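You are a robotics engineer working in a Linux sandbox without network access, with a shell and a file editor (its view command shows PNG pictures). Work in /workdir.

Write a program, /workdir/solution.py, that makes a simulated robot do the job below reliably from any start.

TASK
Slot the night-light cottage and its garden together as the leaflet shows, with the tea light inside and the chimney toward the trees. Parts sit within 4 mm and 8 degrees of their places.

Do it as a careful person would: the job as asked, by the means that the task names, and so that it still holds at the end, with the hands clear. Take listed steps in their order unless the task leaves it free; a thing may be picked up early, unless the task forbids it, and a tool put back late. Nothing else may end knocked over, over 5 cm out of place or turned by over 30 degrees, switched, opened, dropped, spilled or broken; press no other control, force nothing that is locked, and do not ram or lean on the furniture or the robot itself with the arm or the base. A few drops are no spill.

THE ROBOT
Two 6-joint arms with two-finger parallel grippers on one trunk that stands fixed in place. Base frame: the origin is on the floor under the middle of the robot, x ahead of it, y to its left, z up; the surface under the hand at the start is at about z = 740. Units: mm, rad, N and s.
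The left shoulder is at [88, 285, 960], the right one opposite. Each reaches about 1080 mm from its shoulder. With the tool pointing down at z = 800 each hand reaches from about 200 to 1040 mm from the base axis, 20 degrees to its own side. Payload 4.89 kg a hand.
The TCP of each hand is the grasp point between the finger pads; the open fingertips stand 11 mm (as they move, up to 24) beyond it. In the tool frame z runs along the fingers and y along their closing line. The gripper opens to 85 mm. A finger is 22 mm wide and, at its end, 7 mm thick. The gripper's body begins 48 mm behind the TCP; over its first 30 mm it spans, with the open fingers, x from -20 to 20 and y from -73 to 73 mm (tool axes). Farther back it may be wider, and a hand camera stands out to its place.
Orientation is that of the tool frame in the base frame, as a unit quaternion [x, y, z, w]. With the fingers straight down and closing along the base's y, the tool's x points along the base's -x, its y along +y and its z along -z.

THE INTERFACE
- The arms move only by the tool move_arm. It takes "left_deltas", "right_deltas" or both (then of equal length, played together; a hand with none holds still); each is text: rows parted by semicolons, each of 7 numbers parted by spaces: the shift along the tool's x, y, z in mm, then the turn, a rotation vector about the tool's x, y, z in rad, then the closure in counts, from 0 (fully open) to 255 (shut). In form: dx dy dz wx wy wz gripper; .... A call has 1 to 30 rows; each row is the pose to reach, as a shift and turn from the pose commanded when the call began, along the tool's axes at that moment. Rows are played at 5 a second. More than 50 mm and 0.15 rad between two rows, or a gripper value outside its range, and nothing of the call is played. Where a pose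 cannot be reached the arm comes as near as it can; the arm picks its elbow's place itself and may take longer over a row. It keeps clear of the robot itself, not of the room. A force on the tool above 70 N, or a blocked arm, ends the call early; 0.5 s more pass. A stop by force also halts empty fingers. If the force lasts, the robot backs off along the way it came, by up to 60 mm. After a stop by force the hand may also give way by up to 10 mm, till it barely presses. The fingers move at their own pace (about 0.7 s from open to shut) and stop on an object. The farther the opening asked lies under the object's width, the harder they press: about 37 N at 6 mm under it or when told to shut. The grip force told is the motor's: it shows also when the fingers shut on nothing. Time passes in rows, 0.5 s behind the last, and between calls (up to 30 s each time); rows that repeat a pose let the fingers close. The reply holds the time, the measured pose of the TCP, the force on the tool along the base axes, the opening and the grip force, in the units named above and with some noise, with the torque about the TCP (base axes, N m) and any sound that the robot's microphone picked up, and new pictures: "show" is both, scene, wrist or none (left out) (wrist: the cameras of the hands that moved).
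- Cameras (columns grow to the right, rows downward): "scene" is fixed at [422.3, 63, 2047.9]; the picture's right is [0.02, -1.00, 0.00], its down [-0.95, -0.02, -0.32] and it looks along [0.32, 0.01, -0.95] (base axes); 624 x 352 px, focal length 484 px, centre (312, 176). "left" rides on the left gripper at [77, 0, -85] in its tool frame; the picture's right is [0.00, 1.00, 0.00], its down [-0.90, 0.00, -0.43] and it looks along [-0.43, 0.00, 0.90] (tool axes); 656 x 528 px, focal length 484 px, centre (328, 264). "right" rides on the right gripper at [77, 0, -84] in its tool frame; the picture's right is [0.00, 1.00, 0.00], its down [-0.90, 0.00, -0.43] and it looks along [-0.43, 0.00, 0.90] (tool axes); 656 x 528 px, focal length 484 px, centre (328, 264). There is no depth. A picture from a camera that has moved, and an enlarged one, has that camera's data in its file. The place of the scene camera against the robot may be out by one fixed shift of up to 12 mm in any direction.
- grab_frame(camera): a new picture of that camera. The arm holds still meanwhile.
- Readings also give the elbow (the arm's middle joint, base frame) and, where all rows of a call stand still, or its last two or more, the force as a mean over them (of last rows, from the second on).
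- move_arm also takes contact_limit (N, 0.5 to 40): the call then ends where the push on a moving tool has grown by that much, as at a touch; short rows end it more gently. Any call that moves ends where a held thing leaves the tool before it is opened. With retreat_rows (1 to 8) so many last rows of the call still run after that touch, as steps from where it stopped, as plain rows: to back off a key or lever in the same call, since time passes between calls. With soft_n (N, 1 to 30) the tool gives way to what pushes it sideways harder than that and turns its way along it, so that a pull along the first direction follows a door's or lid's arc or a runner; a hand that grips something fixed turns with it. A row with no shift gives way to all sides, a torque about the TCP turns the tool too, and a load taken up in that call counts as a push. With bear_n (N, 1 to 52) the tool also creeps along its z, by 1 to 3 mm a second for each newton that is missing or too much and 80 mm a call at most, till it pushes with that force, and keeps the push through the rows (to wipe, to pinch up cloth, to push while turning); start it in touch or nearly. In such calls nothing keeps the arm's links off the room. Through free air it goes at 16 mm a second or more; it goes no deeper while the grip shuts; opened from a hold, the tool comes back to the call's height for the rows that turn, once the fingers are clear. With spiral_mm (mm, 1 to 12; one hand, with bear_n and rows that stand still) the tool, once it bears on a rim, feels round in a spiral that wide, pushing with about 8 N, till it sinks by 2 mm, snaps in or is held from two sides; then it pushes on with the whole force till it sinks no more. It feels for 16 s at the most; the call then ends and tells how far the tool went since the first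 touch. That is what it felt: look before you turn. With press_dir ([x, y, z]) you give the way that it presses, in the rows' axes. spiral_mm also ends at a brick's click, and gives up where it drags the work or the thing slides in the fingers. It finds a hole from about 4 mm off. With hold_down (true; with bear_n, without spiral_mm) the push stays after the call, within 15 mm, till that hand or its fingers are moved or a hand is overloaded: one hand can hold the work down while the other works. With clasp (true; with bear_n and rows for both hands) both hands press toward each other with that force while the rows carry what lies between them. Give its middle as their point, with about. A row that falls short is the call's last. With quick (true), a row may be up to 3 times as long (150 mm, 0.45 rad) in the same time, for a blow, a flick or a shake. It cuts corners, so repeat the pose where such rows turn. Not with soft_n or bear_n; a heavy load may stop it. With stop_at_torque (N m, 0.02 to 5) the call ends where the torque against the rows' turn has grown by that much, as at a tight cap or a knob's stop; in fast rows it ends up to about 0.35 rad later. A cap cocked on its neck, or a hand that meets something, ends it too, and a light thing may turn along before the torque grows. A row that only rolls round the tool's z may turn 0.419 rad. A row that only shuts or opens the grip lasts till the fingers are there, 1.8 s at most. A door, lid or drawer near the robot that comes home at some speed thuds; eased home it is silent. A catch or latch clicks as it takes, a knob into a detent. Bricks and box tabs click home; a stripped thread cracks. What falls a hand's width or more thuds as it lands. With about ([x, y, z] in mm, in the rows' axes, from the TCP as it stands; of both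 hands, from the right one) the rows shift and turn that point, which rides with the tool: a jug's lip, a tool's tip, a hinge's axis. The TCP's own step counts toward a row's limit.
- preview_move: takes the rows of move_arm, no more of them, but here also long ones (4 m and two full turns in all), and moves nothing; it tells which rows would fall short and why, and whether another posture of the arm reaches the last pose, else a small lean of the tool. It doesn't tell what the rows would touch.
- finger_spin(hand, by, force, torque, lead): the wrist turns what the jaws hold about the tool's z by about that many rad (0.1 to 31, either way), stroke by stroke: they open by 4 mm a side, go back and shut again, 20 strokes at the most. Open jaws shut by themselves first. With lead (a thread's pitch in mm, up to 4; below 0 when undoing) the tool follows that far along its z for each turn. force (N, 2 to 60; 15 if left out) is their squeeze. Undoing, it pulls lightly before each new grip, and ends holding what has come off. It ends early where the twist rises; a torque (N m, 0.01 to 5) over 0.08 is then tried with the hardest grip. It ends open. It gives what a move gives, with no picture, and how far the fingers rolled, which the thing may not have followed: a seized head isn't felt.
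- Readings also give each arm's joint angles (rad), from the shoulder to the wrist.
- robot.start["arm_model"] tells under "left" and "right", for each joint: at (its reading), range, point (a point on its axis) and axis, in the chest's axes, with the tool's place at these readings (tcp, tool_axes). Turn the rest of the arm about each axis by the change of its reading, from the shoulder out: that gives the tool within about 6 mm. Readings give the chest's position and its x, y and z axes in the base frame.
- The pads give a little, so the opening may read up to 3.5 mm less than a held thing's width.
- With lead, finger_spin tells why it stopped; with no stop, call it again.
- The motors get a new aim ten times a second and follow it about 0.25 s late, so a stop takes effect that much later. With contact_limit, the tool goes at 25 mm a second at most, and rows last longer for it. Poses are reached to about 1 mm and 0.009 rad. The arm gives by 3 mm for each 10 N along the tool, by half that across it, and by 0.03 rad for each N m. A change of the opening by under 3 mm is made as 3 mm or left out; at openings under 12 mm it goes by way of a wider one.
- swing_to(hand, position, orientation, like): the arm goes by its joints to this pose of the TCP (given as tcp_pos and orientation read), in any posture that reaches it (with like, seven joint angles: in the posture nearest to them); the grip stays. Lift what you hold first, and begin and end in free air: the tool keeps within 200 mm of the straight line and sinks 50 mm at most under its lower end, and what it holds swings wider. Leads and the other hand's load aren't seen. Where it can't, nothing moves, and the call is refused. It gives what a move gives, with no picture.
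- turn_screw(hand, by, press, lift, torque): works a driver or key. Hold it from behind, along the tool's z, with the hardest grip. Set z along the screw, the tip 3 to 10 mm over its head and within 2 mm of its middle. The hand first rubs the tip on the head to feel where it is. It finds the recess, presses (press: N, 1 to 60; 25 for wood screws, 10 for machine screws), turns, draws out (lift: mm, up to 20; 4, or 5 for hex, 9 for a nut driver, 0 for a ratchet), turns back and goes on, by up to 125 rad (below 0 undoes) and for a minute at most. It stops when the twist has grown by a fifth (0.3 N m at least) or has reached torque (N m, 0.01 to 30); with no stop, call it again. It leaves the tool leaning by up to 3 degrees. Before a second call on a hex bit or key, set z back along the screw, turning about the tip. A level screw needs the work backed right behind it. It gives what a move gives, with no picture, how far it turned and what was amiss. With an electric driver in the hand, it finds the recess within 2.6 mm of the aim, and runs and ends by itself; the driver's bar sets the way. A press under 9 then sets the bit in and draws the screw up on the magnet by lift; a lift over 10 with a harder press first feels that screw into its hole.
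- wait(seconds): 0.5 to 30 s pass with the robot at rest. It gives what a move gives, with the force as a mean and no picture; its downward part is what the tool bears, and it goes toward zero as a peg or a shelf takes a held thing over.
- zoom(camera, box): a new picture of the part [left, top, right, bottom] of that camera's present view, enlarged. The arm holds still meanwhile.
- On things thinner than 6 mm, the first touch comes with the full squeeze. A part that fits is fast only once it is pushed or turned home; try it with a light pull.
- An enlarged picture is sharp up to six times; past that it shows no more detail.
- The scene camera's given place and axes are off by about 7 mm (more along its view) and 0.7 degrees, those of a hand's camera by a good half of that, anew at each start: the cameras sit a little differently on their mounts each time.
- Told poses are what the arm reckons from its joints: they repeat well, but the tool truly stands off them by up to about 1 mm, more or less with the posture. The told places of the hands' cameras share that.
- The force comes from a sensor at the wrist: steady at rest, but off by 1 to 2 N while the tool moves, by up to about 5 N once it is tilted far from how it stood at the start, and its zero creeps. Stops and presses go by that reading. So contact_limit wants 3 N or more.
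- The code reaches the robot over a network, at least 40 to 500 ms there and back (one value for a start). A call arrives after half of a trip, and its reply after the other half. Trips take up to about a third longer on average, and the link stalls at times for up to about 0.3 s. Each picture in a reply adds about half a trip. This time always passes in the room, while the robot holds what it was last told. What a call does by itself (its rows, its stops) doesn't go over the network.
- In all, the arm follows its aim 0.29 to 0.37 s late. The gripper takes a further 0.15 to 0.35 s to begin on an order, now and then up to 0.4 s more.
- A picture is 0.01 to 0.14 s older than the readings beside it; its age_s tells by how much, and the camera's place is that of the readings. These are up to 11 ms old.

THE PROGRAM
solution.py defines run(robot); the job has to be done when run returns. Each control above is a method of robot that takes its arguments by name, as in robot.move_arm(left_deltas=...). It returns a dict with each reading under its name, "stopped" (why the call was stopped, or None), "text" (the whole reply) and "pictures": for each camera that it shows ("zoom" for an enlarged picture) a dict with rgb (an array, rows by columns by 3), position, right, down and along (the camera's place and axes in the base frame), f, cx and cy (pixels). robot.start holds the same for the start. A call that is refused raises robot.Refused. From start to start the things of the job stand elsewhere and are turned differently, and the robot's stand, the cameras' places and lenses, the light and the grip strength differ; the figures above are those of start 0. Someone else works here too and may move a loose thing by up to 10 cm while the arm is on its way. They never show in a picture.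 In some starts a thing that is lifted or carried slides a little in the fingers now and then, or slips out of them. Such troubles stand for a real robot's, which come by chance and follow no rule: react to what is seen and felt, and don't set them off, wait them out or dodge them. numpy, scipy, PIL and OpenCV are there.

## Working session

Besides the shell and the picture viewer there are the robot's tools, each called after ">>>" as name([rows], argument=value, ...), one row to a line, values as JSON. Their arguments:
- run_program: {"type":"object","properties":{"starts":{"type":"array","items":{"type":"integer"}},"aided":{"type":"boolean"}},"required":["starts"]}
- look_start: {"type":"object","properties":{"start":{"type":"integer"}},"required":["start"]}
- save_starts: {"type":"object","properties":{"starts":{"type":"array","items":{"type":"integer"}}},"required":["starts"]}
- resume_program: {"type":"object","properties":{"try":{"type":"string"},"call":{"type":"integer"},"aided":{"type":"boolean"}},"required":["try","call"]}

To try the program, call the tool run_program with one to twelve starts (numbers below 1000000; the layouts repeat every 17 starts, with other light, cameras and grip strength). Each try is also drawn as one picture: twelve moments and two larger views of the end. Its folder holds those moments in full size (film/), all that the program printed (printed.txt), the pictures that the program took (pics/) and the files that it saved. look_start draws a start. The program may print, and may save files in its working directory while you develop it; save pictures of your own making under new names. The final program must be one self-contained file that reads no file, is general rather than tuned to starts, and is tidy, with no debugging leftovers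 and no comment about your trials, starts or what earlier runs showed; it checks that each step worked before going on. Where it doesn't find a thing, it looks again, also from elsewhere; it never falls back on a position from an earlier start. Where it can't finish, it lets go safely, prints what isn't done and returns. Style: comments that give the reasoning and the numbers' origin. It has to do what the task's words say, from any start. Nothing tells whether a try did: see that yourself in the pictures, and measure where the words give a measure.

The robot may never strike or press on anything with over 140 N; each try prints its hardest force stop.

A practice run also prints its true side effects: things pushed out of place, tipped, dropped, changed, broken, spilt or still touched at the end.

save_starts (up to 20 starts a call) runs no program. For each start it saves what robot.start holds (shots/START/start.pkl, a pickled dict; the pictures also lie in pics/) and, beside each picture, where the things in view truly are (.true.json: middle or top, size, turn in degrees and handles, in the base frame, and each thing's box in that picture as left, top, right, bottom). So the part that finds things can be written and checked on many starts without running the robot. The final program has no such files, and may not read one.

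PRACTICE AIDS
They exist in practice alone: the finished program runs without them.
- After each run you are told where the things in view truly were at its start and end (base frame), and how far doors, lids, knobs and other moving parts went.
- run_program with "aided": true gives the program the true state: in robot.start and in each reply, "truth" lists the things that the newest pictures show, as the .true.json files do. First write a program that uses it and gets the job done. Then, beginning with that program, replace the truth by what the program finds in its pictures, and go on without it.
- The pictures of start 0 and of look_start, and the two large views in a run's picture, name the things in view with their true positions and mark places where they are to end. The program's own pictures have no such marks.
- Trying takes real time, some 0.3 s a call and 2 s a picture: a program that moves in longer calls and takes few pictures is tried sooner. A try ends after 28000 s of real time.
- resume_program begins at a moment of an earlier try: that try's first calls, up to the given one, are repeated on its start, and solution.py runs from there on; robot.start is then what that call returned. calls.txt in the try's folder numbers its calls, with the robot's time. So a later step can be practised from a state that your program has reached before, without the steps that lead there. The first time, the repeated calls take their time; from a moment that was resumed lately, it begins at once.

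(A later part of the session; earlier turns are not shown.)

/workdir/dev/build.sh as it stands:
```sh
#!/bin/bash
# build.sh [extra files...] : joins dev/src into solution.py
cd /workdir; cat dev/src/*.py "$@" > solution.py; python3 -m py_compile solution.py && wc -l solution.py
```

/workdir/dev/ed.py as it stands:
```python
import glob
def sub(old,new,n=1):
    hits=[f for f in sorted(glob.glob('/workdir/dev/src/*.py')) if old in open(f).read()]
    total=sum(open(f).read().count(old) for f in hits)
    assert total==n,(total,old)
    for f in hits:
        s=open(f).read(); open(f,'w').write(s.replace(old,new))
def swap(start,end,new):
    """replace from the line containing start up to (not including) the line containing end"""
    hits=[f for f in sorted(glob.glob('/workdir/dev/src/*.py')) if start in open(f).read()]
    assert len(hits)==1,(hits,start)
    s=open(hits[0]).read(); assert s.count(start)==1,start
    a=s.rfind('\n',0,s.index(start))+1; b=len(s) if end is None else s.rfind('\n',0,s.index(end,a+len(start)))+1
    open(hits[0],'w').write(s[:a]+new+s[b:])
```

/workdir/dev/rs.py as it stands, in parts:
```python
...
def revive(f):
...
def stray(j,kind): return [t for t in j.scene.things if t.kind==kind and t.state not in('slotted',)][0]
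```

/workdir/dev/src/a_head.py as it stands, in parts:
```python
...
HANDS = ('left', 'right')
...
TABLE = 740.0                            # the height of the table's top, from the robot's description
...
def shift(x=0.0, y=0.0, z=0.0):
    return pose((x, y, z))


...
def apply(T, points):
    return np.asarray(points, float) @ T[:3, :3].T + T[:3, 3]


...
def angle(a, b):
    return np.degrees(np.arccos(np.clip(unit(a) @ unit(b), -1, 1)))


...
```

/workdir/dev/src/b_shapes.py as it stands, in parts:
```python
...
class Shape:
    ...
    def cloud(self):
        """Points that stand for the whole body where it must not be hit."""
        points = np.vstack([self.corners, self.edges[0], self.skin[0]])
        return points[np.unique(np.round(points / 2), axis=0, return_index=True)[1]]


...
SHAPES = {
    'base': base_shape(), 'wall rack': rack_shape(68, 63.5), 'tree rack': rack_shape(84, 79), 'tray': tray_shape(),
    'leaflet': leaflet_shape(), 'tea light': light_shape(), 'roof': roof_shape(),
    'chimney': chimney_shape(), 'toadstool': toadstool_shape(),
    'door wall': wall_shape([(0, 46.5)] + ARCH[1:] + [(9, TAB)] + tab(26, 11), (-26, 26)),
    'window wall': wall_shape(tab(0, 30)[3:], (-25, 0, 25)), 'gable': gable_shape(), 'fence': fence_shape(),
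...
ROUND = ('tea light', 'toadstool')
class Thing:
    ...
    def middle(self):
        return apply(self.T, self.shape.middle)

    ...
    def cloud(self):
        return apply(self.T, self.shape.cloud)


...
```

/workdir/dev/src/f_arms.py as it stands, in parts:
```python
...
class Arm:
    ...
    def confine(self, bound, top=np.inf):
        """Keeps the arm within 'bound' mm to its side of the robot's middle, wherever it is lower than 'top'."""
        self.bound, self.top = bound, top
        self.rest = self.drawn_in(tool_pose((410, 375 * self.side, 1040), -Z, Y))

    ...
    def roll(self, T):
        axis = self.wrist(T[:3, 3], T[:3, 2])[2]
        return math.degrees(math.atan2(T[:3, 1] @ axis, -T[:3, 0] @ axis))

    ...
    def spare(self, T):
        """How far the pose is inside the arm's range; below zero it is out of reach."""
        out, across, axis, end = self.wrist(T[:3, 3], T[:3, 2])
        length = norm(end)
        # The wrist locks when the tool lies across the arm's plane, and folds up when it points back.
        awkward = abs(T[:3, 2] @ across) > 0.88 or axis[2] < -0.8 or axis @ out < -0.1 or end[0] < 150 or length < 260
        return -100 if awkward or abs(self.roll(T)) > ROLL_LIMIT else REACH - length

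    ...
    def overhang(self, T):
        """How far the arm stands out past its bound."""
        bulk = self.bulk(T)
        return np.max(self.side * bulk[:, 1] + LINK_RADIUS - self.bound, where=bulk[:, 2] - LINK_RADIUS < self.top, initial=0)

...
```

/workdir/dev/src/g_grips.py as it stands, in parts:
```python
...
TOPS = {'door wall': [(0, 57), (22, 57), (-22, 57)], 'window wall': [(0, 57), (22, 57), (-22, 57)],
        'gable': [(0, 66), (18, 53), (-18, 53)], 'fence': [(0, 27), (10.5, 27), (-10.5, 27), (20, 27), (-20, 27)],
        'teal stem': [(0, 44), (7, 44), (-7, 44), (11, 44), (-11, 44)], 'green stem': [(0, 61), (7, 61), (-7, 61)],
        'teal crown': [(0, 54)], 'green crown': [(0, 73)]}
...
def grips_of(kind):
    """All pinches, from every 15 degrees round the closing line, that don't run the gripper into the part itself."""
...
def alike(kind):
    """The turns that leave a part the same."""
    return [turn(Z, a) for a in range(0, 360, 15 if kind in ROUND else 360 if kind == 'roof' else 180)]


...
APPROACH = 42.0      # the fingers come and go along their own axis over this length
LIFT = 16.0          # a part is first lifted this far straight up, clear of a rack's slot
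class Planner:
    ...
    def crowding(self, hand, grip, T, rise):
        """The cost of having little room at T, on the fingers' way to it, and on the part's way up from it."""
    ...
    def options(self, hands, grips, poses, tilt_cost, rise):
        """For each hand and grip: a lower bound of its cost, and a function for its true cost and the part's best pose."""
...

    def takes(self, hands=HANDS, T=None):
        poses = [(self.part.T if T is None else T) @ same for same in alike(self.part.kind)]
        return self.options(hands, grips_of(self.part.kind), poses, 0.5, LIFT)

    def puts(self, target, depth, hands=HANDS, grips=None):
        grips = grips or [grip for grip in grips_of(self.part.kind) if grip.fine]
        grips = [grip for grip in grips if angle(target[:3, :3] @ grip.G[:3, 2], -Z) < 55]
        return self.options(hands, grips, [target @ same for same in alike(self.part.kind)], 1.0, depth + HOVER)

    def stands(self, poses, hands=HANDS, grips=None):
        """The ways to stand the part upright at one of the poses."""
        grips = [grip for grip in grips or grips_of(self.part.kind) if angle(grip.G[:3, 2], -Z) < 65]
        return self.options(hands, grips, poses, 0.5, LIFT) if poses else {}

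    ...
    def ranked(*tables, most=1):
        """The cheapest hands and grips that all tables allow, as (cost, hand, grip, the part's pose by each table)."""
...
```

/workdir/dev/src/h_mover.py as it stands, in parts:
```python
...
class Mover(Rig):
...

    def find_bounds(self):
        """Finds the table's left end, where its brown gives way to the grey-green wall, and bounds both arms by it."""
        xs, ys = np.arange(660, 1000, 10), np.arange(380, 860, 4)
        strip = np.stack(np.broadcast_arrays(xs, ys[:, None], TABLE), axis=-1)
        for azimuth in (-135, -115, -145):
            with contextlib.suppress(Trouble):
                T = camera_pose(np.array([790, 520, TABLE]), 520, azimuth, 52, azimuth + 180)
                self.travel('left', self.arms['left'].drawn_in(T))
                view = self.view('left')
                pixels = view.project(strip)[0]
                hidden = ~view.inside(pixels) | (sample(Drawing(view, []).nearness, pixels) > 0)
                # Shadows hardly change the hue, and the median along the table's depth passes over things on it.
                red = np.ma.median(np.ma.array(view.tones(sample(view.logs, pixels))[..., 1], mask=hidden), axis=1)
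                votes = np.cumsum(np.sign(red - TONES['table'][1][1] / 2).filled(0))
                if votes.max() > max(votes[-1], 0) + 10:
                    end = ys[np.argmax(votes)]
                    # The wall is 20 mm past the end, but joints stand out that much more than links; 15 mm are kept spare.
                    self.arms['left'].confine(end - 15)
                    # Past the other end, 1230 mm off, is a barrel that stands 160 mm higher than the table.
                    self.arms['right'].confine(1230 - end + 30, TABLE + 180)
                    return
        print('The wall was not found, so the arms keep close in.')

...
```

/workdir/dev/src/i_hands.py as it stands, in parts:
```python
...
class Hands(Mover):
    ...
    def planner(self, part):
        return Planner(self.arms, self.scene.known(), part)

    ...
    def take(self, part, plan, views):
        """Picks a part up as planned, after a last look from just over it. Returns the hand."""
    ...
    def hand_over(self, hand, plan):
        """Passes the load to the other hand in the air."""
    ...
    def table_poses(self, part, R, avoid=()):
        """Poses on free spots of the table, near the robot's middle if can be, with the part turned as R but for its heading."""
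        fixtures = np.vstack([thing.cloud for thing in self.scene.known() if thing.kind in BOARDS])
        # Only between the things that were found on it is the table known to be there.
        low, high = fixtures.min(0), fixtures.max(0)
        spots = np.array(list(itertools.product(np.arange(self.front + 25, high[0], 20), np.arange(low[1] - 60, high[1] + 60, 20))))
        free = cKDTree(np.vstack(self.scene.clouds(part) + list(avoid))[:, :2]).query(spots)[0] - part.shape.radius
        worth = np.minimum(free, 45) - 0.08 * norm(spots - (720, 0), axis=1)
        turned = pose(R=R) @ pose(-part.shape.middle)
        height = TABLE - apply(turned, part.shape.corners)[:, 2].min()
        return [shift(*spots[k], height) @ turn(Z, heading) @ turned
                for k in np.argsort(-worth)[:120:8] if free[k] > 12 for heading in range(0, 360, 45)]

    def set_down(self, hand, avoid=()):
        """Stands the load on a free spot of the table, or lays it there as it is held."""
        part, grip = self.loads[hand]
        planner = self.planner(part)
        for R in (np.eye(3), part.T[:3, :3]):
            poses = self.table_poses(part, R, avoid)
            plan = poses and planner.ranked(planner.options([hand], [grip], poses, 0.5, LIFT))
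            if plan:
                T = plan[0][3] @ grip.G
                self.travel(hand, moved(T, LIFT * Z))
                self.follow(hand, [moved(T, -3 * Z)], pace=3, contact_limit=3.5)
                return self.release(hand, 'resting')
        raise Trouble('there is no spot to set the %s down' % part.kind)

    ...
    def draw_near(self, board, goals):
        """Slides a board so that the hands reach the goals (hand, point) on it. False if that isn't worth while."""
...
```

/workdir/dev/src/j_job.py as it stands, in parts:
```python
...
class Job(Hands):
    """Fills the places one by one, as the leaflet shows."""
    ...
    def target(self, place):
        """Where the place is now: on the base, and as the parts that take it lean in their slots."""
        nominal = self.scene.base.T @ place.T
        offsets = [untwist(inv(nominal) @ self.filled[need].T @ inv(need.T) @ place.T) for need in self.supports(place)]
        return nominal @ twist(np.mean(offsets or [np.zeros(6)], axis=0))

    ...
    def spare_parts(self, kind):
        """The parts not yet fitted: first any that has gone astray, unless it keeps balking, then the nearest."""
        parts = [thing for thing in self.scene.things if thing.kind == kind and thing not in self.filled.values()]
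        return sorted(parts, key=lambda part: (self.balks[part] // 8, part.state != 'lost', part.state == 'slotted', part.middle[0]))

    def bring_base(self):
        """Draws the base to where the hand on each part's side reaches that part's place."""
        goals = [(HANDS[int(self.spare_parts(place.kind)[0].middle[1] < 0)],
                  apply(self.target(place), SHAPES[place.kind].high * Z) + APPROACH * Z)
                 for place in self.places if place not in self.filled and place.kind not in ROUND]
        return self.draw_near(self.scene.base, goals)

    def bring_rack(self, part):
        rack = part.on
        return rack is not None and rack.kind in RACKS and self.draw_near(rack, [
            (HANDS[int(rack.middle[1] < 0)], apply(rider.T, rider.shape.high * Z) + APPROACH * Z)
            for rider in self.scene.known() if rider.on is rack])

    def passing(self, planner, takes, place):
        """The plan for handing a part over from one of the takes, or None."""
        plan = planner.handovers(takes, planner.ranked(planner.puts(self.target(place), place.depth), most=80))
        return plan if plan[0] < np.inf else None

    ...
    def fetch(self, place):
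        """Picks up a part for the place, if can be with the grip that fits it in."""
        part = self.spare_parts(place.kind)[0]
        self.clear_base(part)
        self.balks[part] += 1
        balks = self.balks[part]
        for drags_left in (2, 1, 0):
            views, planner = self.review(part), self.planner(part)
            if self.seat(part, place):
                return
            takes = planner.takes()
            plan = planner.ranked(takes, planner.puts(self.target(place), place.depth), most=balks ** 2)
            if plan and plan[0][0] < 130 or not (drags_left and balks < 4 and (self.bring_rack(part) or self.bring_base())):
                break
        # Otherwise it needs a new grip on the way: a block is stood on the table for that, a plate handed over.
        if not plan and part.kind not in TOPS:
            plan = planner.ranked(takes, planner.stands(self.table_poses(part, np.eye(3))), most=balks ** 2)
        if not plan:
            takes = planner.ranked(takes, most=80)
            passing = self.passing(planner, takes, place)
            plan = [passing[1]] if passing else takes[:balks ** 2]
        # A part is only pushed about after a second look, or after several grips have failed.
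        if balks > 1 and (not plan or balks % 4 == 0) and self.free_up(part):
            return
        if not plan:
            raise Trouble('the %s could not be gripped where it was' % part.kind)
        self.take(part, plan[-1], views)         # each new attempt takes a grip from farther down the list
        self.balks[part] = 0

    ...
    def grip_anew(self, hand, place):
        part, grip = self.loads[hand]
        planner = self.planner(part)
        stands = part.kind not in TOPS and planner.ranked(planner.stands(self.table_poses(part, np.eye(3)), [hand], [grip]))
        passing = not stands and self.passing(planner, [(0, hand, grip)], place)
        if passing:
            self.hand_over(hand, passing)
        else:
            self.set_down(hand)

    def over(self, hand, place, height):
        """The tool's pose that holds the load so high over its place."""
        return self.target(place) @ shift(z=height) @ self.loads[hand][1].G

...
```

View /workdir/dev/a.png

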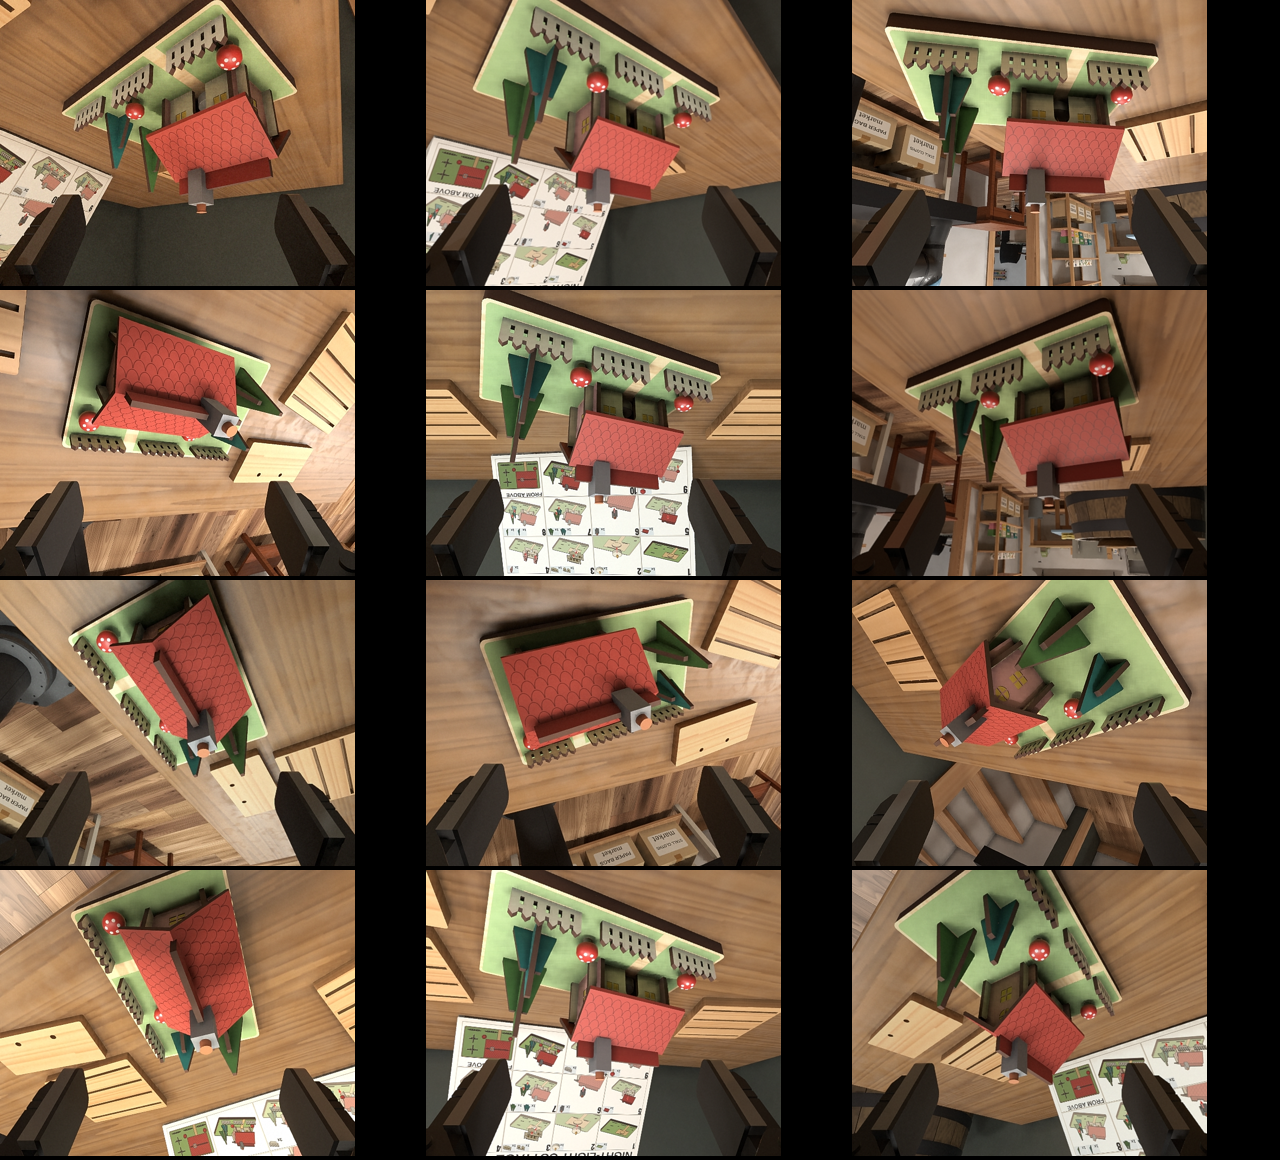

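```bash
cd /workdir; sed -n 1,16p runs/021_start105/log.txt | cut -c1-170 | grep -v bearings; echo ...; sed -n 82,125p runs/021_start105/log.txt | cut -c1-170; ls runs/021_start105/*.pkl | xargs -n1 basename | tr '\n' ' '; echo; for d in runs/021_*; do echo $d $(grep -c SET_DOWN $d/log.txt) $(grep -c HAND_OVER $d/log.txt) $(grep -c "DRAG" $d/log.txt) $(grep -c spiral $d/log.txt); done
```

```text
  74 #28 cal left True 0.95/3115
 101 #36 cal right True 0.97/3350
 101 #36 SET_ASIDE toadstool
 157 #42  find toadstool True resting [-1.3  5.2  1.2] tilt 0
 157 #42  moved tea light [ 3.1  0.3  0.   0.   0.  -0. ]
 157 #42  moved toadstool [   5.    -7.5   31.2 -114.9  -77.9  -23.6]
 157 #42 take toadstool resting [742.6 -76.2 757.1] tilt 0 right cost 0 tool tilt 0 w 22
 199 #48  closed 21.6 off [-0.3 -0.1  0.3] [1.2, -0.3, 1.2]
 200 #49 SET_DOWN right
 221 #56 DRAG base
 232 #60   tap off [ 0.2 -0.4  3.4] lean 0 [0.2, -0.5, 0.4] stopped in row 11 (right hand): the force on the tool change
 240 #61   press off [5.  0.3 0. ] lean 0 [5.8, -1.5, 30.3] None
 254 #65  dragged base True wanted [-70.  40.   0.] went [-65.1  39.3   0. ] resting
 254 #65 ===== tea light
 275 #71  moved tea light [-3.7  0.4 -0.  -0.  -0.   0. ]
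...
 923 #310  closed 4.7 off [-0.   0.2 -0.2] [0.0, 0.2, 0.1]
 925 #311 SET_DOWN left
 950 #321 take roof resting [663.1 248.4 770.1] tilt 0 left cost 0 tool tilt 0 w 5.0
 971 #327  closed 4.7 off [-0.2  0.1  0.1] [0.3, -0.4, 0.3]
 973 #328 SET_DOWN left
 999 #338 take roof resting [662.8 247.4 770.5] tilt 0 left cost 0 tool tilt 0 w 5.0
1024 #346 TROUBLE in close_on the fingers did not get hold of the roof 0.99/663 | None [15.8, 85.3]
1040 #351  find roof True resting [  7.6 -66.2   0. ] tilt 0
1040 #351  moved roof [  7.5 -66.2   0.    0.   -0.    0.6]
1054 #355 take roof resting [669.8 181.4 770.5] tilt 0 right cost 73 tool tilt 15 w 5.0
1084 #363  closed 4.7 off [ 0.4  0.1 -0.2] [0.6, -0.2, 1.4]
1097 #368  gauge 0.92/1266 slid [-0.3  0.4  0.2 -0.1 -0.1 -0.1]
1102 #371  gauge 0.93/1279 0.97/1922 0.74/119 0.76/208 slid [ 0.3  0.  -0.   0.1 -0.   0. ]
1109 #375   touch [ 0.1  0.2  0.5 -0.1 -0.1 -0. ] [2.6, 0.5, 0.2]  the force on the tool changed by as much as  depth 13
1114 #379  seat roof True [-0.7 -0.3  0.1  0.1 -0.  -0.2] 0.94/2344
1114 #379 ===== chimney
1140 #386  moved tree rack [ 1.9  0.8 -0.   0.  -0.   0. ]
1140 #386 take chimney resting [1025.6 -240.6  749. ] tilt 89 right cost 31 tool tilt 15 w 20
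1163 #392  closed 20.2 off [-0.1  0.2 -0.3] [2.2, 0.2, 0.2]
1165 #393 HAND_OVER right
1179 #398  gauge 0.82/321 slid [-1.2 -0.6  0.9  0.1  0.1  0.1]
1182 #401  gauge 0.82/331 slid [ 0.   0.3 -0.1  0.1 -0.   0. ]
1192 #405  closed 18.0 off [ 0.4 -0.   0.2] [-1.0, 1.5, 0.9]
1215 #414  gauge 0.86/336 slid [-0.1  0.3  0.   0.1 -0.6 -0.3]
1219 #417  gauge 0.88/334 0.95/1149 0.87/1410 slid [-0.2  0.3  0.2  0.2 -0.   0.1]
1228 #421   touch [-0.5 -0.3 -0.7 -0.   0.  -0.1] [-0.1, -0.7, 3.4]  depth 21.3
1232 #425  seat chimney True [-1.1 -0.7 -0.6  0.   0.  -0.1] 0.96/1414
1232 #425 ===== teal stem
1246 #428 take teal stem slotted [ 922.2 -327.7  771.8] tilt 0 right cost 57 tool tilt 30 w 5.0
1263 #434  closed 5.0 off [-0.1 -0.  -0.6] [2.5, 0.0, -1.6]
1277 #440  gauge 0.89/286 slid [ 0.5  0.   0.7 -0.5 -0.4 -0.2]
1282 #443  gauge 0.91/301 0.97/2319 slid [ 0.1  0.1 -0.1  0.1  0.1  0.1]
1290 #447   touch [ 0.2 -0.4  0.1  0.1  0.  -0.2] [3.3, 0.6, 0.7]  the force on the tool changed by as much as  depth 10.5
1294 #451  seat teal stem True [ 0.2 -0.2  0.   0.1 -0.1 -0.2] 0.99/2466
1294 #451 ===== green stem
1307 #455 take green stem slotted [ 961.8 -244.3  780.7] tilt 0 right cost 36 tool tilt 14 w 5.0
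1325 #461  closed 5.0 off [-0.2  0.   0.5] [2.3, 0.3, 0.3]
1340 #466  gauge 0.86/414 slid [-0.6  0.4 -0.5  0.  -0.   0.1]
1345 #469  gauge 0.97/390 0.98/1438 slid [ 0.1 -0.2 -0.1 -0.1 -0.  -0.2]
1352 #473   touch [ 0.1 -0.2  0.1 -0.2 -0.1  0. ] [1.2, 0.1, 1.0]  the force on the tool changed by as much as  depth 10.5
1357 #477  seat green stem True [ 0.4  0.3 -0.1  0.1 -0.  -0.1] 0.98/1570
1357 #477 ===== teal crown
1372 #481 take teal crown slotted [ 921.9 -243.5  779.7] tilt 0 right cost 16 tool tilt 0 w 5.0
1388 #487  closed 4.7 off [0.3 0.2 0.2] [1.3, 0.5, 0.7]
end_0693.pkl find_0042.pkl find_0134.pkl find_0351.pkl step_0065.pkl step_0093.pkl step_0119.pkl step_0162.pkl step_0188.pkl step_0214.pkl step_0379.pkl step_0425.pkl step_0451.pkl step_0477.pkl step_0503.pkl step_0529.pkl step_0558.pkl step_0588.pkl step_0614.pkl step_0640.pkl trouble_0346.pkl weak_0580.pkl world_0036.pkl 
runs/021_start101 0 1 3 0
runs/021_start102 0 0 1 0
runs/021_start103 0 0 2 1
runs/021_start104 0 0 1 1
runs/021_start105 7 1 4 0
runs/021_start106 0 0 2 2
runs/021_start107 0 1 0 1
runs/021_start108 0 2 4 0
runs/021_start109 1 0 1 0
runs/021_start110 0 0 1 2
runs/021_start111 1 0 2 0
runs/021_start95 1 1 2 0
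```

```bash
cd /workdir/dev; cat > t_l.py <<'E'
from rs import *
np.set_printoptions(precision=1,suppress=True,linewidth=200)
j,_,_=revive('/workdir/runs/021_start105/trouble_0346.pkl')
place=j.places[5]; part=stray(j,'roof'); print(place.name,part.T[:3,3],np.degrees(np.arctan2(part.T[1,0],part.T[0,0])),'target',j.target(place)[:3,3],np.degrees(np.arctan2(j.target(place)[1,0],j.target(place)[0,0])))
for end in (568,900):
    j.arms['left'].confine(end-15); j.arms['right'].confine(1230-568+30,TABLE+180)
    P=j.planner(part); takes=P.takes(); puts=P.puts(j.target(place),place.depth)
    print('end',end,'direct',[(round(c),h) for c,h,*_ in P.ranked(takes,puts,most=5)])
    for name,tb in (('takes',takes),('puts',puts)):
        R=P.ranked(tb,most=400)
        for h in HANDS:
            r=[x for x in R if x[1]==h]; print(' ',name,h,len(r),[(round(x[0]),'tilt %d'%angle((x[3]@x[2].G)[:3,2],-Z),'roll %d'%j.arms[h].roll(x[3]@x[2].G),'spare %d'%j.arms[h].spare(x[3]@x[2].G),x[2].fine) for x in r[:3]])
for h in HANDS:
    g=grips_of('roof')
    for gr in g:
        if gr.fine and gr.cost==0 and angle(gr.G[:3,2],-Z)<16:
            T=j.target(place)@gr.G; a=j.arms[h]
            print(h,(T[:3,2]*100).round(),'roll %d'%a.roll(T),'spare',[int(a.spare(T@shift(z=-b))) for b in (0,42)],'over',a.overhang(T),'crowd',P.crowding(h,gr,T,25))
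E
python3 t_l.py
```

```text
roof [662.  247.4 740. ] 0.09937110849100832 target [862.4   3.1 799.9] -114.71255241298093
end 568 direct []
  takes left 32 [(0, 'tilt 0', 'roll -3', 'spare 292', True), (8, 'tilt 15', 'roll -3', 'spare 221', True), (8, 'tilt 14', 'roll -4', 'spare 360', True)]
  takes right 16 [(25, 'tilt 0', 'roll 39', 'spare 18', True), (29, 'tilt 14', 'roll 41', 'spare 63', True), (30, 'tilt 0', 'roll -140', 'spare 18', True)]
  puts left 0 []
  puts right 24 [(18, 'tilt 15', 'roll -48', 'spare 57', True), (22, 'tilt 15', 'roll 131', 'spare 57', True), (28, 'tilt 15', 'roll -48', 'spare 57', True)]
end 900 direct []
  takes left 32 [(0, 'tilt 0', 'roll -3', 'spare 292', True), (8, 'tilt 15', 'roll -3', 'spare 221', True), (8, 'tilt 14', 'roll -4', 'spare 360', True)]
  takes right 16 [(25, 'tilt 0', 'roll 39', 'spare 18', True), (29, 'tilt 14', 'roll 41', 'spare 63', True), (30, 'tilt 0', 'roll -140', 'spare 18', True)]
  puts left 0 []
  puts right 24 [(18, 'tilt 15', 'roll -48', 'spare 57', True), (22, 'tilt 15', 'roll 131', 'spare 57', True), (28, 'tilt 15', 'roll -48', 'spare 57', True)]
left [-11. -23. -97.] roll 100 spare [5, -3] over 0.0 crowd inf
left [ 11.  24. -97.] roll -88 spare [0, -9] over 0.0 crowd inf
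left [   0.    0. -100.] roll 95 spare [4, -4] over 0.0 crowd inf
left [   0.    0. -100.] roll -84 spare [4, -4] over 0.0 crowd inf
left [ 11.  24. -97.] roll 91 spare [0, -9] over 0.0 crowd inf
left [-11. -23. -97.] roll -79 spare [5, -3] over 0.0 crowd inf
right [-11. -23. -97.] roll 137 spare [-55, -72] over 0.0 crowd inf
right [ 11.  24. -97.] roll -48 spare [57, 57] over 0.0 crowd 0.0
right [   0.    0. -100.] roll 133 spare [2, -6] over 0.0 crowd inf
right [   0.    0. -100.] roll -46 spare [2, -6] over 0.0 crowd inf
right [ 11.  24. -97.] roll 131 spare [57, 57] over 0.0 crowd 0.0
right [-11. -23. -97.] roll -42 spare [-55, -72] over 0.0 crowd inf
```

```bash
cd /workdir/dev; cp -r src src_021; cat > e2.py <<'E'
from ed import *
sub('''    def takes(self, hands=HANDS, T=None):
        poses = [(self.part.T if T is None else T) @ same for same in alike(self.part.kind)]
        return self.options(hands, grips_of(self.part.kind), poses, 0.5, LIFT)
''','''    def takes(self, hands=HANDS, T=None, grips=None):
        poses = [(self.part.T if T is None else T) @ same for same in alike(self.part.kind)]
        return self.options(hands, grips or grips_of(self.part.kind), poses, 0.5, LIFT)
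''')
sub('''    def set_down(self, hand, avoid=()):
        """Stands the load on a free spot of the table, or lays it there as it is held."""
        part, grip = self.loads[hand]
        planner = self.planner(part)
        for R in (np.eye(3), part.T[:3, :3]):
            poses = self.table_poses(part, R, avoid)
            plan''','''    def set_down(self, hand, avoid=(), wishes=()):
        """Stands the load at one of the wished poses, best first; or on any free spot; or lays it there as it is held."""
        part, grip = self.loads[hand]
        planner = self.planner(part)
        for poses in (wishes[:len(wishes) // 3], wishes, *(self.table_poses(part, R, avoid) for R in (np.eye(3), part.T[:3, :3]))):
            plan''')
sub('''    def bring_base(self):
        """Draws the base to where the hand on each part's side reaches that part's place."""
        goals = [(HANDS[int(self.spare_parts(place.kind)[0].middle[1] < 0)],
                  apply(self.target(place), SHAPES[place.kind].high * Z) + APPROACH * Z)
                 for place in self.places if place not in self.filled and place.kind not in ROUND]
        return self.draw_near(self.scene.base, goals)
''','''    def bring_base(self, urgent=()):
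        """Draws the base to where the hand on each part's side reaches that part's place. Urgent places outweigh the rest."""
        places = [place for place in self.places if place not in self.filled and place.kind not in ROUND] + 8 * list(urgent)
        goals = [(HANDS[int(self.spare_parts(place.kind)[0].middle[1] < 0)],
                  apply(self.target(place), SHAPES[place.kind].high * Z) + APPROACH * Z) for place in places]
        return self.draw_near(self.scene.base, goals)
''')
sub('''    def passing(self, planner, takes, place):''','''    def stopovers(self, planner, place):
        """The upright poses on the table from which a block can be taken with a grip that fits it in, the easiest first."""
        if planner.part.kind in TOPS:    # a plate may fall over there
            return []
        puts, rated = planner.ranked(planner.puts(self.target(place), place.depth), most=12), []
        for T in self.table_poses(planner.part, np.eye(3)):
            costs = [put + take[0] for put, hand, grip, _ in puts for take in planner.ranked(planner.takes([hand], T, [grip]))]
            rated += [(min(costs), T)] if costs else []
        return [T for _, T in sorted(rated, key=lambda entry: entry[0])]

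    def passing(self, planner, takes, place):''')
sub('''            takes = planner.takes()
            plan = planner.ranked(takes, planner.puts(self.target(place), place.depth), most=balks ** 2)
            if plan and plan[0][0] < 130 or not (drags_left and balks < 4 and (self.bring_rack(part) or self.bring_base())):
                break
        # Otherwise it needs a new grip on the way: a block is stood on the table for that, a plate handed over.
        if not plan and part.kind not in TOPS:
            plan = planner.ranked(takes, planner.stands(self.table_poses(part, np.eye(3))), most=balks ** 2)
''','''            takes, puts = planner.takes(), planner.puts(self.target(place), place.depth)
            plan, urgent = planner.ranked(takes, puts, most=balks ** 2), [] if planner.ranked(puts) else [place]
            if plan and plan[0][0] < 130 or not (drags_left and balks < 4 and (self.bring_rack(part) or self.bring_base(urgent))):
                break
        # Otherwise it needs a new grip on the way: a block is stood on the table for that, a plate handed over.
        if not plan:
            plan = planner.ranked(takes, planner.stands(self.stopovers(planner, place)), most=balks ** 2)
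''')
sub('''        stands = part.kind not in TOPS and planner.ranked(planner.stands(self.table_poses(part, np.eye(3)), [hand], [grip]))
        passing = not stands and self.passing(planner, [(0, hand, grip)], place)
        if passing:
            self.hand_over(hand, passing)
        else:
            self.set_down(hand)
''','''        stopovers = self.stopovers(planner, place)
        passing = not planner.ranked(planner.stands(stopovers, [hand], [grip])) and self.passing(planner, [(0, hand, grip)], place)
        if passing:
            self.hand_over(hand, passing)
        else:
            self.set_down(hand, wishes=stopovers)
''')
E
python3 e2.py; cat > t_l2.py <<'E'
from rs import *
np.set_printoptions(precision=1,suppress=True,linewidth=200)
yaw=lambda T:np.degrees(np.arctan2(T[1,0],T[0,0]))
j,_,_=revive('/workdir/runs/021_start105/trouble_0346.pkl'); j.arms['left'].confine(553); j.arms['right'].confine(690,TABLE+180)
for k,kind in ((5,'roof'),(6,'chimney'),(11,'toadstool')):
    place=j.places[k]; part=stray(j,kind); P=j.planner(part); t=time.time(); S=j.stopovers(P,place); print(kind,place.name,len(S),'%.1fs'%(time.time()-t))
    for W in (S[:len(S)//3],S):
        plan=P.ranked(P.takes(),P.stands(W))
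        if plan:
            T=plan[0][4]; print('  ',plan[0][1],round(plan[0][0]),T[:3,3],round(yaw(T)),'then',[(round(c),h) for c,h,*_ in P.ranked(P.takes(T=T),P.puts(j.target(place),place.depth))])
E
python3 t_l2.py; sed -n 1,200p mock.py | cut -c1-200 | head -70
```

```text
roof roof 26 1.3s
   left 1 [641.8 107.6 740. ] 0 then [(39, 'right')]
   left 1 [641.8 207.6 740. ] 0 then [(63, 'right')]
chimney chimney 88 3.7s
toadstool toadstool 1 120 6.1s
   right 8 [661.8  87.6 740. ] 45 then [(2, 'left')]
   right 1 [ 921.8 -432.4  740. ] 0 then [(32, 'right')]
from dv import *
class Mock:
    class Refused(Exception): pass
    def __init__(s,poses,seed=0,drops=(),moves=()):
        s.rng=np.random.default_rng(seed); s.start=load('/workdir/shots/0/start.pkl'); s.W=Scene()
        for t,(k,T) in zip(s.W.things,poses):
            t.T=pose(T[:3,3],Rotation.from_matrix(T[:3,:3]).as_matrix())
            if t.state=='lost': t.state='resting'
        for t in s.W.things:
            if t.kind not in FIXTURES and t.on is None and ground(t.middle[None],[s.W.base])[0]>TABLE: t.on=s.W.base
        s.arms={h:Arm(s.start,h) for h in HANDS}; s.cmd={h:toolT(s.start,h) for h in HANDS}; s.T=dict(s.cmd); s.op={h:85.1 for h in HANDS}; s.cnt={h:0 for h in HANDS}
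        s.fix={h:twist(s.rng.normal(size=6)*[2.3,2.3,3.5,.004,.004,.004]) for h in HANDS}; s.held={}; s.places=leaflet_steps(); s.calls=s.pics=s.picks=0; s.drops=set(drops); s.hits=set(); s.fall=None;
    def reply(s,stopped=None):
        r={'stopped':stopped,'text':'','time_s':s.t}
        for h in HANDS: r.update({h+'_tcp_pos':list(s.T[h][:3,3]),h+'_orientation':list(Rotation.from_matrix(s.T[h][:3,:3]).as_quat()),h+'_opening':s.op[h],h+'_wrist_force':[0,0,0]})
        return r
    def near_place(s,t):
        for p in s.places:
            if p.kind==t.kind:
                N=s.W.base.T@p.T; T=min((t.T@a for a in alike(t.kind)),key=lambda T:gap(T,N)[1]); e=apply(inv(N),T[:3,3]); a=angle(T[:3,2],Z) if t.kind in ROUND else gap(T,N)[1]
                if norm(e[:2])<5 and a<6 and e[2]<p.depth+.01: return p,N,e
    def settle(s,t,scatter=0):
        n=not scatter and s.near_place(t)
        if n and n[2][2]<3: t.T=n[1]; t.state='slotted'; t.on=s.W.base; return
        for k in range(200):
            R=t.T[:3,:3]; d,c=t.shape.rests
            if scatter or t.kind in TOPS: down=d[s.rng.choice(len(d),p=c/c.sum())]; R=inv(tool_pose(0,-down,s.rng.normal(size=3)))[:3,:3]; R=turn(Z,s.rng.uniform(0,360))[:3,:3]@R
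            else:
                dn=d[c>0]@R.T; dn=dn[dn[:,2].argmin()]; R=turn(unit(np.cross(dn,-Z)),angle(dn,-Z))[:3,:3]@R
            m=t.middle+np.r_[s.rng.normal(size=2)*(scatter+k),0]; T=pose(m,R)@pose(-t.shape.middle); g=ground(m[None],s.W.known(t))[0]
            T=moved(T,Z*(g-apply(T,t.shape.corners)[:,2].min())); cl=apply(T,t.shape.cloud)
            if (ground(cl,s.W.known(t))==g).all() and cl[:,0].min()>605 and Room([o.cloud for o in s.W.known(t) if o.kind not in BOARDS],0).balls(cl)>2: break
        t.T=T; t.state='resting'; t.on=([b for b in s.W.things if b.kind in BOARDS and ground(m[None],[b])[0]>TABLE]+[None])[0]
        if scatter: print('   MOCK fell',t.kind,m.round(),'tilt %d'%angle(T[:3,2],Z),t.on and t.on.kind)
    def grip(s,h,cnt):
        want=np.interp(cnt,COUNTS[::-1],OPENINGS[::-1]); s.cnt[h]=cnt
        if h in s.held and want>s.op[h]:
            t=s.held.pop(h)[0]
            if not s.held: s.settle(t); s.fall=None
        elif h in s.held: return
        elif want<s.op[h]:
            for t in s.W.things:
                if t.kind in FIXTURES: continue
                p=apply(inv(s.T[h]),t.cloud); p=p[(abs(p[:,0])<11)&(abs(p[:,1])<s.op[h]/2+.5)&(p[:,2]>-15)]
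                p=p[p[:,2]<fingertip(min(np.ptp(p[:,1]),85))] if len(p) else p
                if len(p)>2 and np.ptp(p[:,1])>want:
                    s.op[h]=np.ptp(p[:,1])-.2; t.T=moved(t.T,-s.T[h][:3,1]*(p[:,1].max()+p[:,1].min())/2); t.state='held'; t.on=None
                    s.held[h]=t,inv(s.T[h])@t.T; s.picks+=1
                    if s.picks in s.drops: s.fall=s.rng.integers(6,22)
                    return
        s.op[h]=want
    def place(s,h,T):
        for _ in range(3):
            k=s.arms[h].stretch(T[:3,3],T[:3,2])
            if k<0: T=moved(T,k*unit(T[:3,3]-s.arms[h].shoulder))
        s.T[h]=T
        if h in s.held: s.held[h][0].T=T@s.held[h][1]
    def touching(s,h):
        if h not in s.held:
            tip=apply(s.T[h],[[0,0,fingertip(s.op[h])]]); return s.op[h]<1 and tip[0,2]<ground(tip,s.W.things)[0]
        t=s.held[h][0]; n=s.near_place(t)
        if n: return n[2][2]<0 or norm(n[2][:2])>.9 and n[2][2]>n[0].depth-1
        return (t.cloud[:,2]<ground(t.cloud,s.W.things)-.01).any()
    def move_arm(s,left_deltas=None,right_deltas=None,contact_limit=None,bear_n=None,spiral_mm=None,press_dir=None):
        h='left' if left_deltas else 'right'; rows=np.array([r.split() for r in (left_deltas or right_deltas).split(';')],float); s.calls+=1; s.t+=len(rows)*.2+.8
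        Ts=[s.cmd[h]]+[s.cmd[h]@twist(r[:6]) for r in rows]
        if len(rows)>30 or any(g[0]>50 or g[1]>8.59 for g in map(gap,Ts,Ts[1:])): raise s.Refused('rows')
        if rows[0,6]!=s.cnt[h]: s.grip(h,rows[0,6])
        if spiral_mm:
            n=s.near_place(s.held[h][0])
```

```bash
cd /workdir/dev; python3 - <<'E'
from ed import *
sub('''        spots = np.array(list(itertools.product(np.arange(self.front + 25, high[0], 20), np.arange(low[1] - 60, high[1] + 60, 20))))
''','''        nearest = self.front + max(25, 0.7 * part.shape.radius)
        spots = np.array(list(itertools.product(np.arange(nearest, high[0], 20), np.arange(low[1] - 60, high[1] + 60, 20))))
''')
s=open('mock.py').read()
if 'find_bounds' not in s:
    s=s.replace("class Mock:","""def _fb(j):
    end=max(t.cloud[:,1].max() for t in j.robot.W.things if t.kind!='leaflet')+200
    j.arms['left'].confine(end-15); j.arms['right'].confine(1260-end,TABLE+180)
Job.find_bounds=_fb
class Mock:""",1); open('mock.py','w').write(s)
E
tail -22 mock.py | cut -c1-220; (OMP_NUM_THREADS=1 timeout 560 python3 mock.py 54 > mk/a.txt 2>&1 &) ; OMP_NUM_THREADS=1 timeout 560 python3 mock.py 61,6,8,14 > mk/b.txt 2>&1; sleep 5; tail -12 mk/a.txt | cut -c1-200; echo; tail -12 mk/b.txt | cut -c1-200
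```

```text
        D=Drawing(v,s.W.things); tones=D.tones.copy()
        for i in range(1,len(tones)): th=D.things[D.owners[i]]; tones[i,0]+=.15*(th.T[:3,:3]@th.shape.normals[D.faces[i]])@(-.6,.8,0)
        im=cv2.GaussianBlur((np.exp(tones@inv(TO_TONE))-10).astype('f4')[D.code],(0,0),.8)
        p['rgb']=np.clip(im+s.rng.normal(size=im.shape)*2,0,255).astype('u1'); return {'pictures':{key:p}}
    def grab_frame(s,camera): return s.zoom(camera,(0,0,656,528),camera)
def mock_run(poses,seed=0,drops=(),tag=''):
    m=Mock(poses,seed,drops); t0=time.time(); log=[]
    def wrap(name,f):
        old=getattr(Job,name)
        def g(self,*a,**k): log.append(f(self,*a)); return old(self,*a,**k)
        setattr(Job,name,g); return name,old
    olds=[wrap('take',lambda j,p,pl,v:'%s%s%d'%(p.kind[:2]+p.kind[-1],pl[1][0].upper(),pl[0])),wrap('hand_over',lambda *a:'HO'),wrap('set_down',lambda *a:'SD'),wrap('drag',lambda j,b,*a:'DR:'+b.kind),wrap('hunt',lambda j
    try: run(m)
    finally:
        for n,o in olds: setattr(Job,n,o)
        print(tag,' '.join(log),'| in',len(m.W.group(m.W.base))-1,m.hits or '','calls %d pics %d sim %ds cpu %ds'%(m.calls,m.pics,m.t,time.time()-t0),flush=True)
if __name__=='__main__':
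    import os,shutil
    a0=sys.argv[1]; a,*dr=a0.split(','); poses=load('found_%s.pkl'%a)
    d='/workdir/dev/mk/'+a0; shutil.rmtree(d,ignore_errors=True); os.makedirs(d); os.chdir(d)
    exec(compile(open('/workdir/dev/x_log.py').read(),'/workdir/dev/x_log.py','exec'),vars(__import__('dv'))); run=__import__('dv').run
    mock_run(poses,int(a)+sum(map(int,dr)),map(int,dr),a0)
   MOCK drag base [-70.  50.   0.]
   MOCK drag wall rack [-35.  10.  -0.]
   MOCK drag base [-10. -50.   0.]
Done: all parts were seen in their places.
54 tolR0 SD DR:base tetR44 dolL8 wilL18 gaeL5 DR:wall rack gaeL10 rofL8 DR:base chyR31 HO temR56 grmR37 tenR16 grnR21 tolR43 tolR31 feeR41 feeR33 feeR37 | in 16  calls 417 pics 192 sim 1146s cpu 231s

outer gable: the fingers did not get hold of the gable
   MOCK fell gable [976. -95. 855.] tilt 90 None
outer gable: the gable slipped out of the fingers
   MOCK drag base [ 0. 50.  0.]
   MOCK fell gable [1006.  155.  918.] tilt 90 None
outer gable: the gable slipped out of the fingers
outer gable: the gable is no longer where it was
   MOCK fell chimney [834.  38. 904.] tilt 90 None
chimney: the chimney slipped out of the fingers
green crown: the green crown could not be gripped where it was
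Done: all parts were seen in their places.
61,6,8,14 tetL22 HO dolL24 wilL39 DR:wall rack gaeR88 gaeR92 gaeR100 DR:gable DR:gable gaeL31 HO hunt:gable DR:base gaeR75 HO hunt:gable gaeL88 gaeL89 HO gaeL34 rofL13 chyR20 HO hunt:chimney chyL96 SD
```

```bash
cd /workdir; dev/build.sh dev/x_log.py
```

```text
2342 solution.py
```

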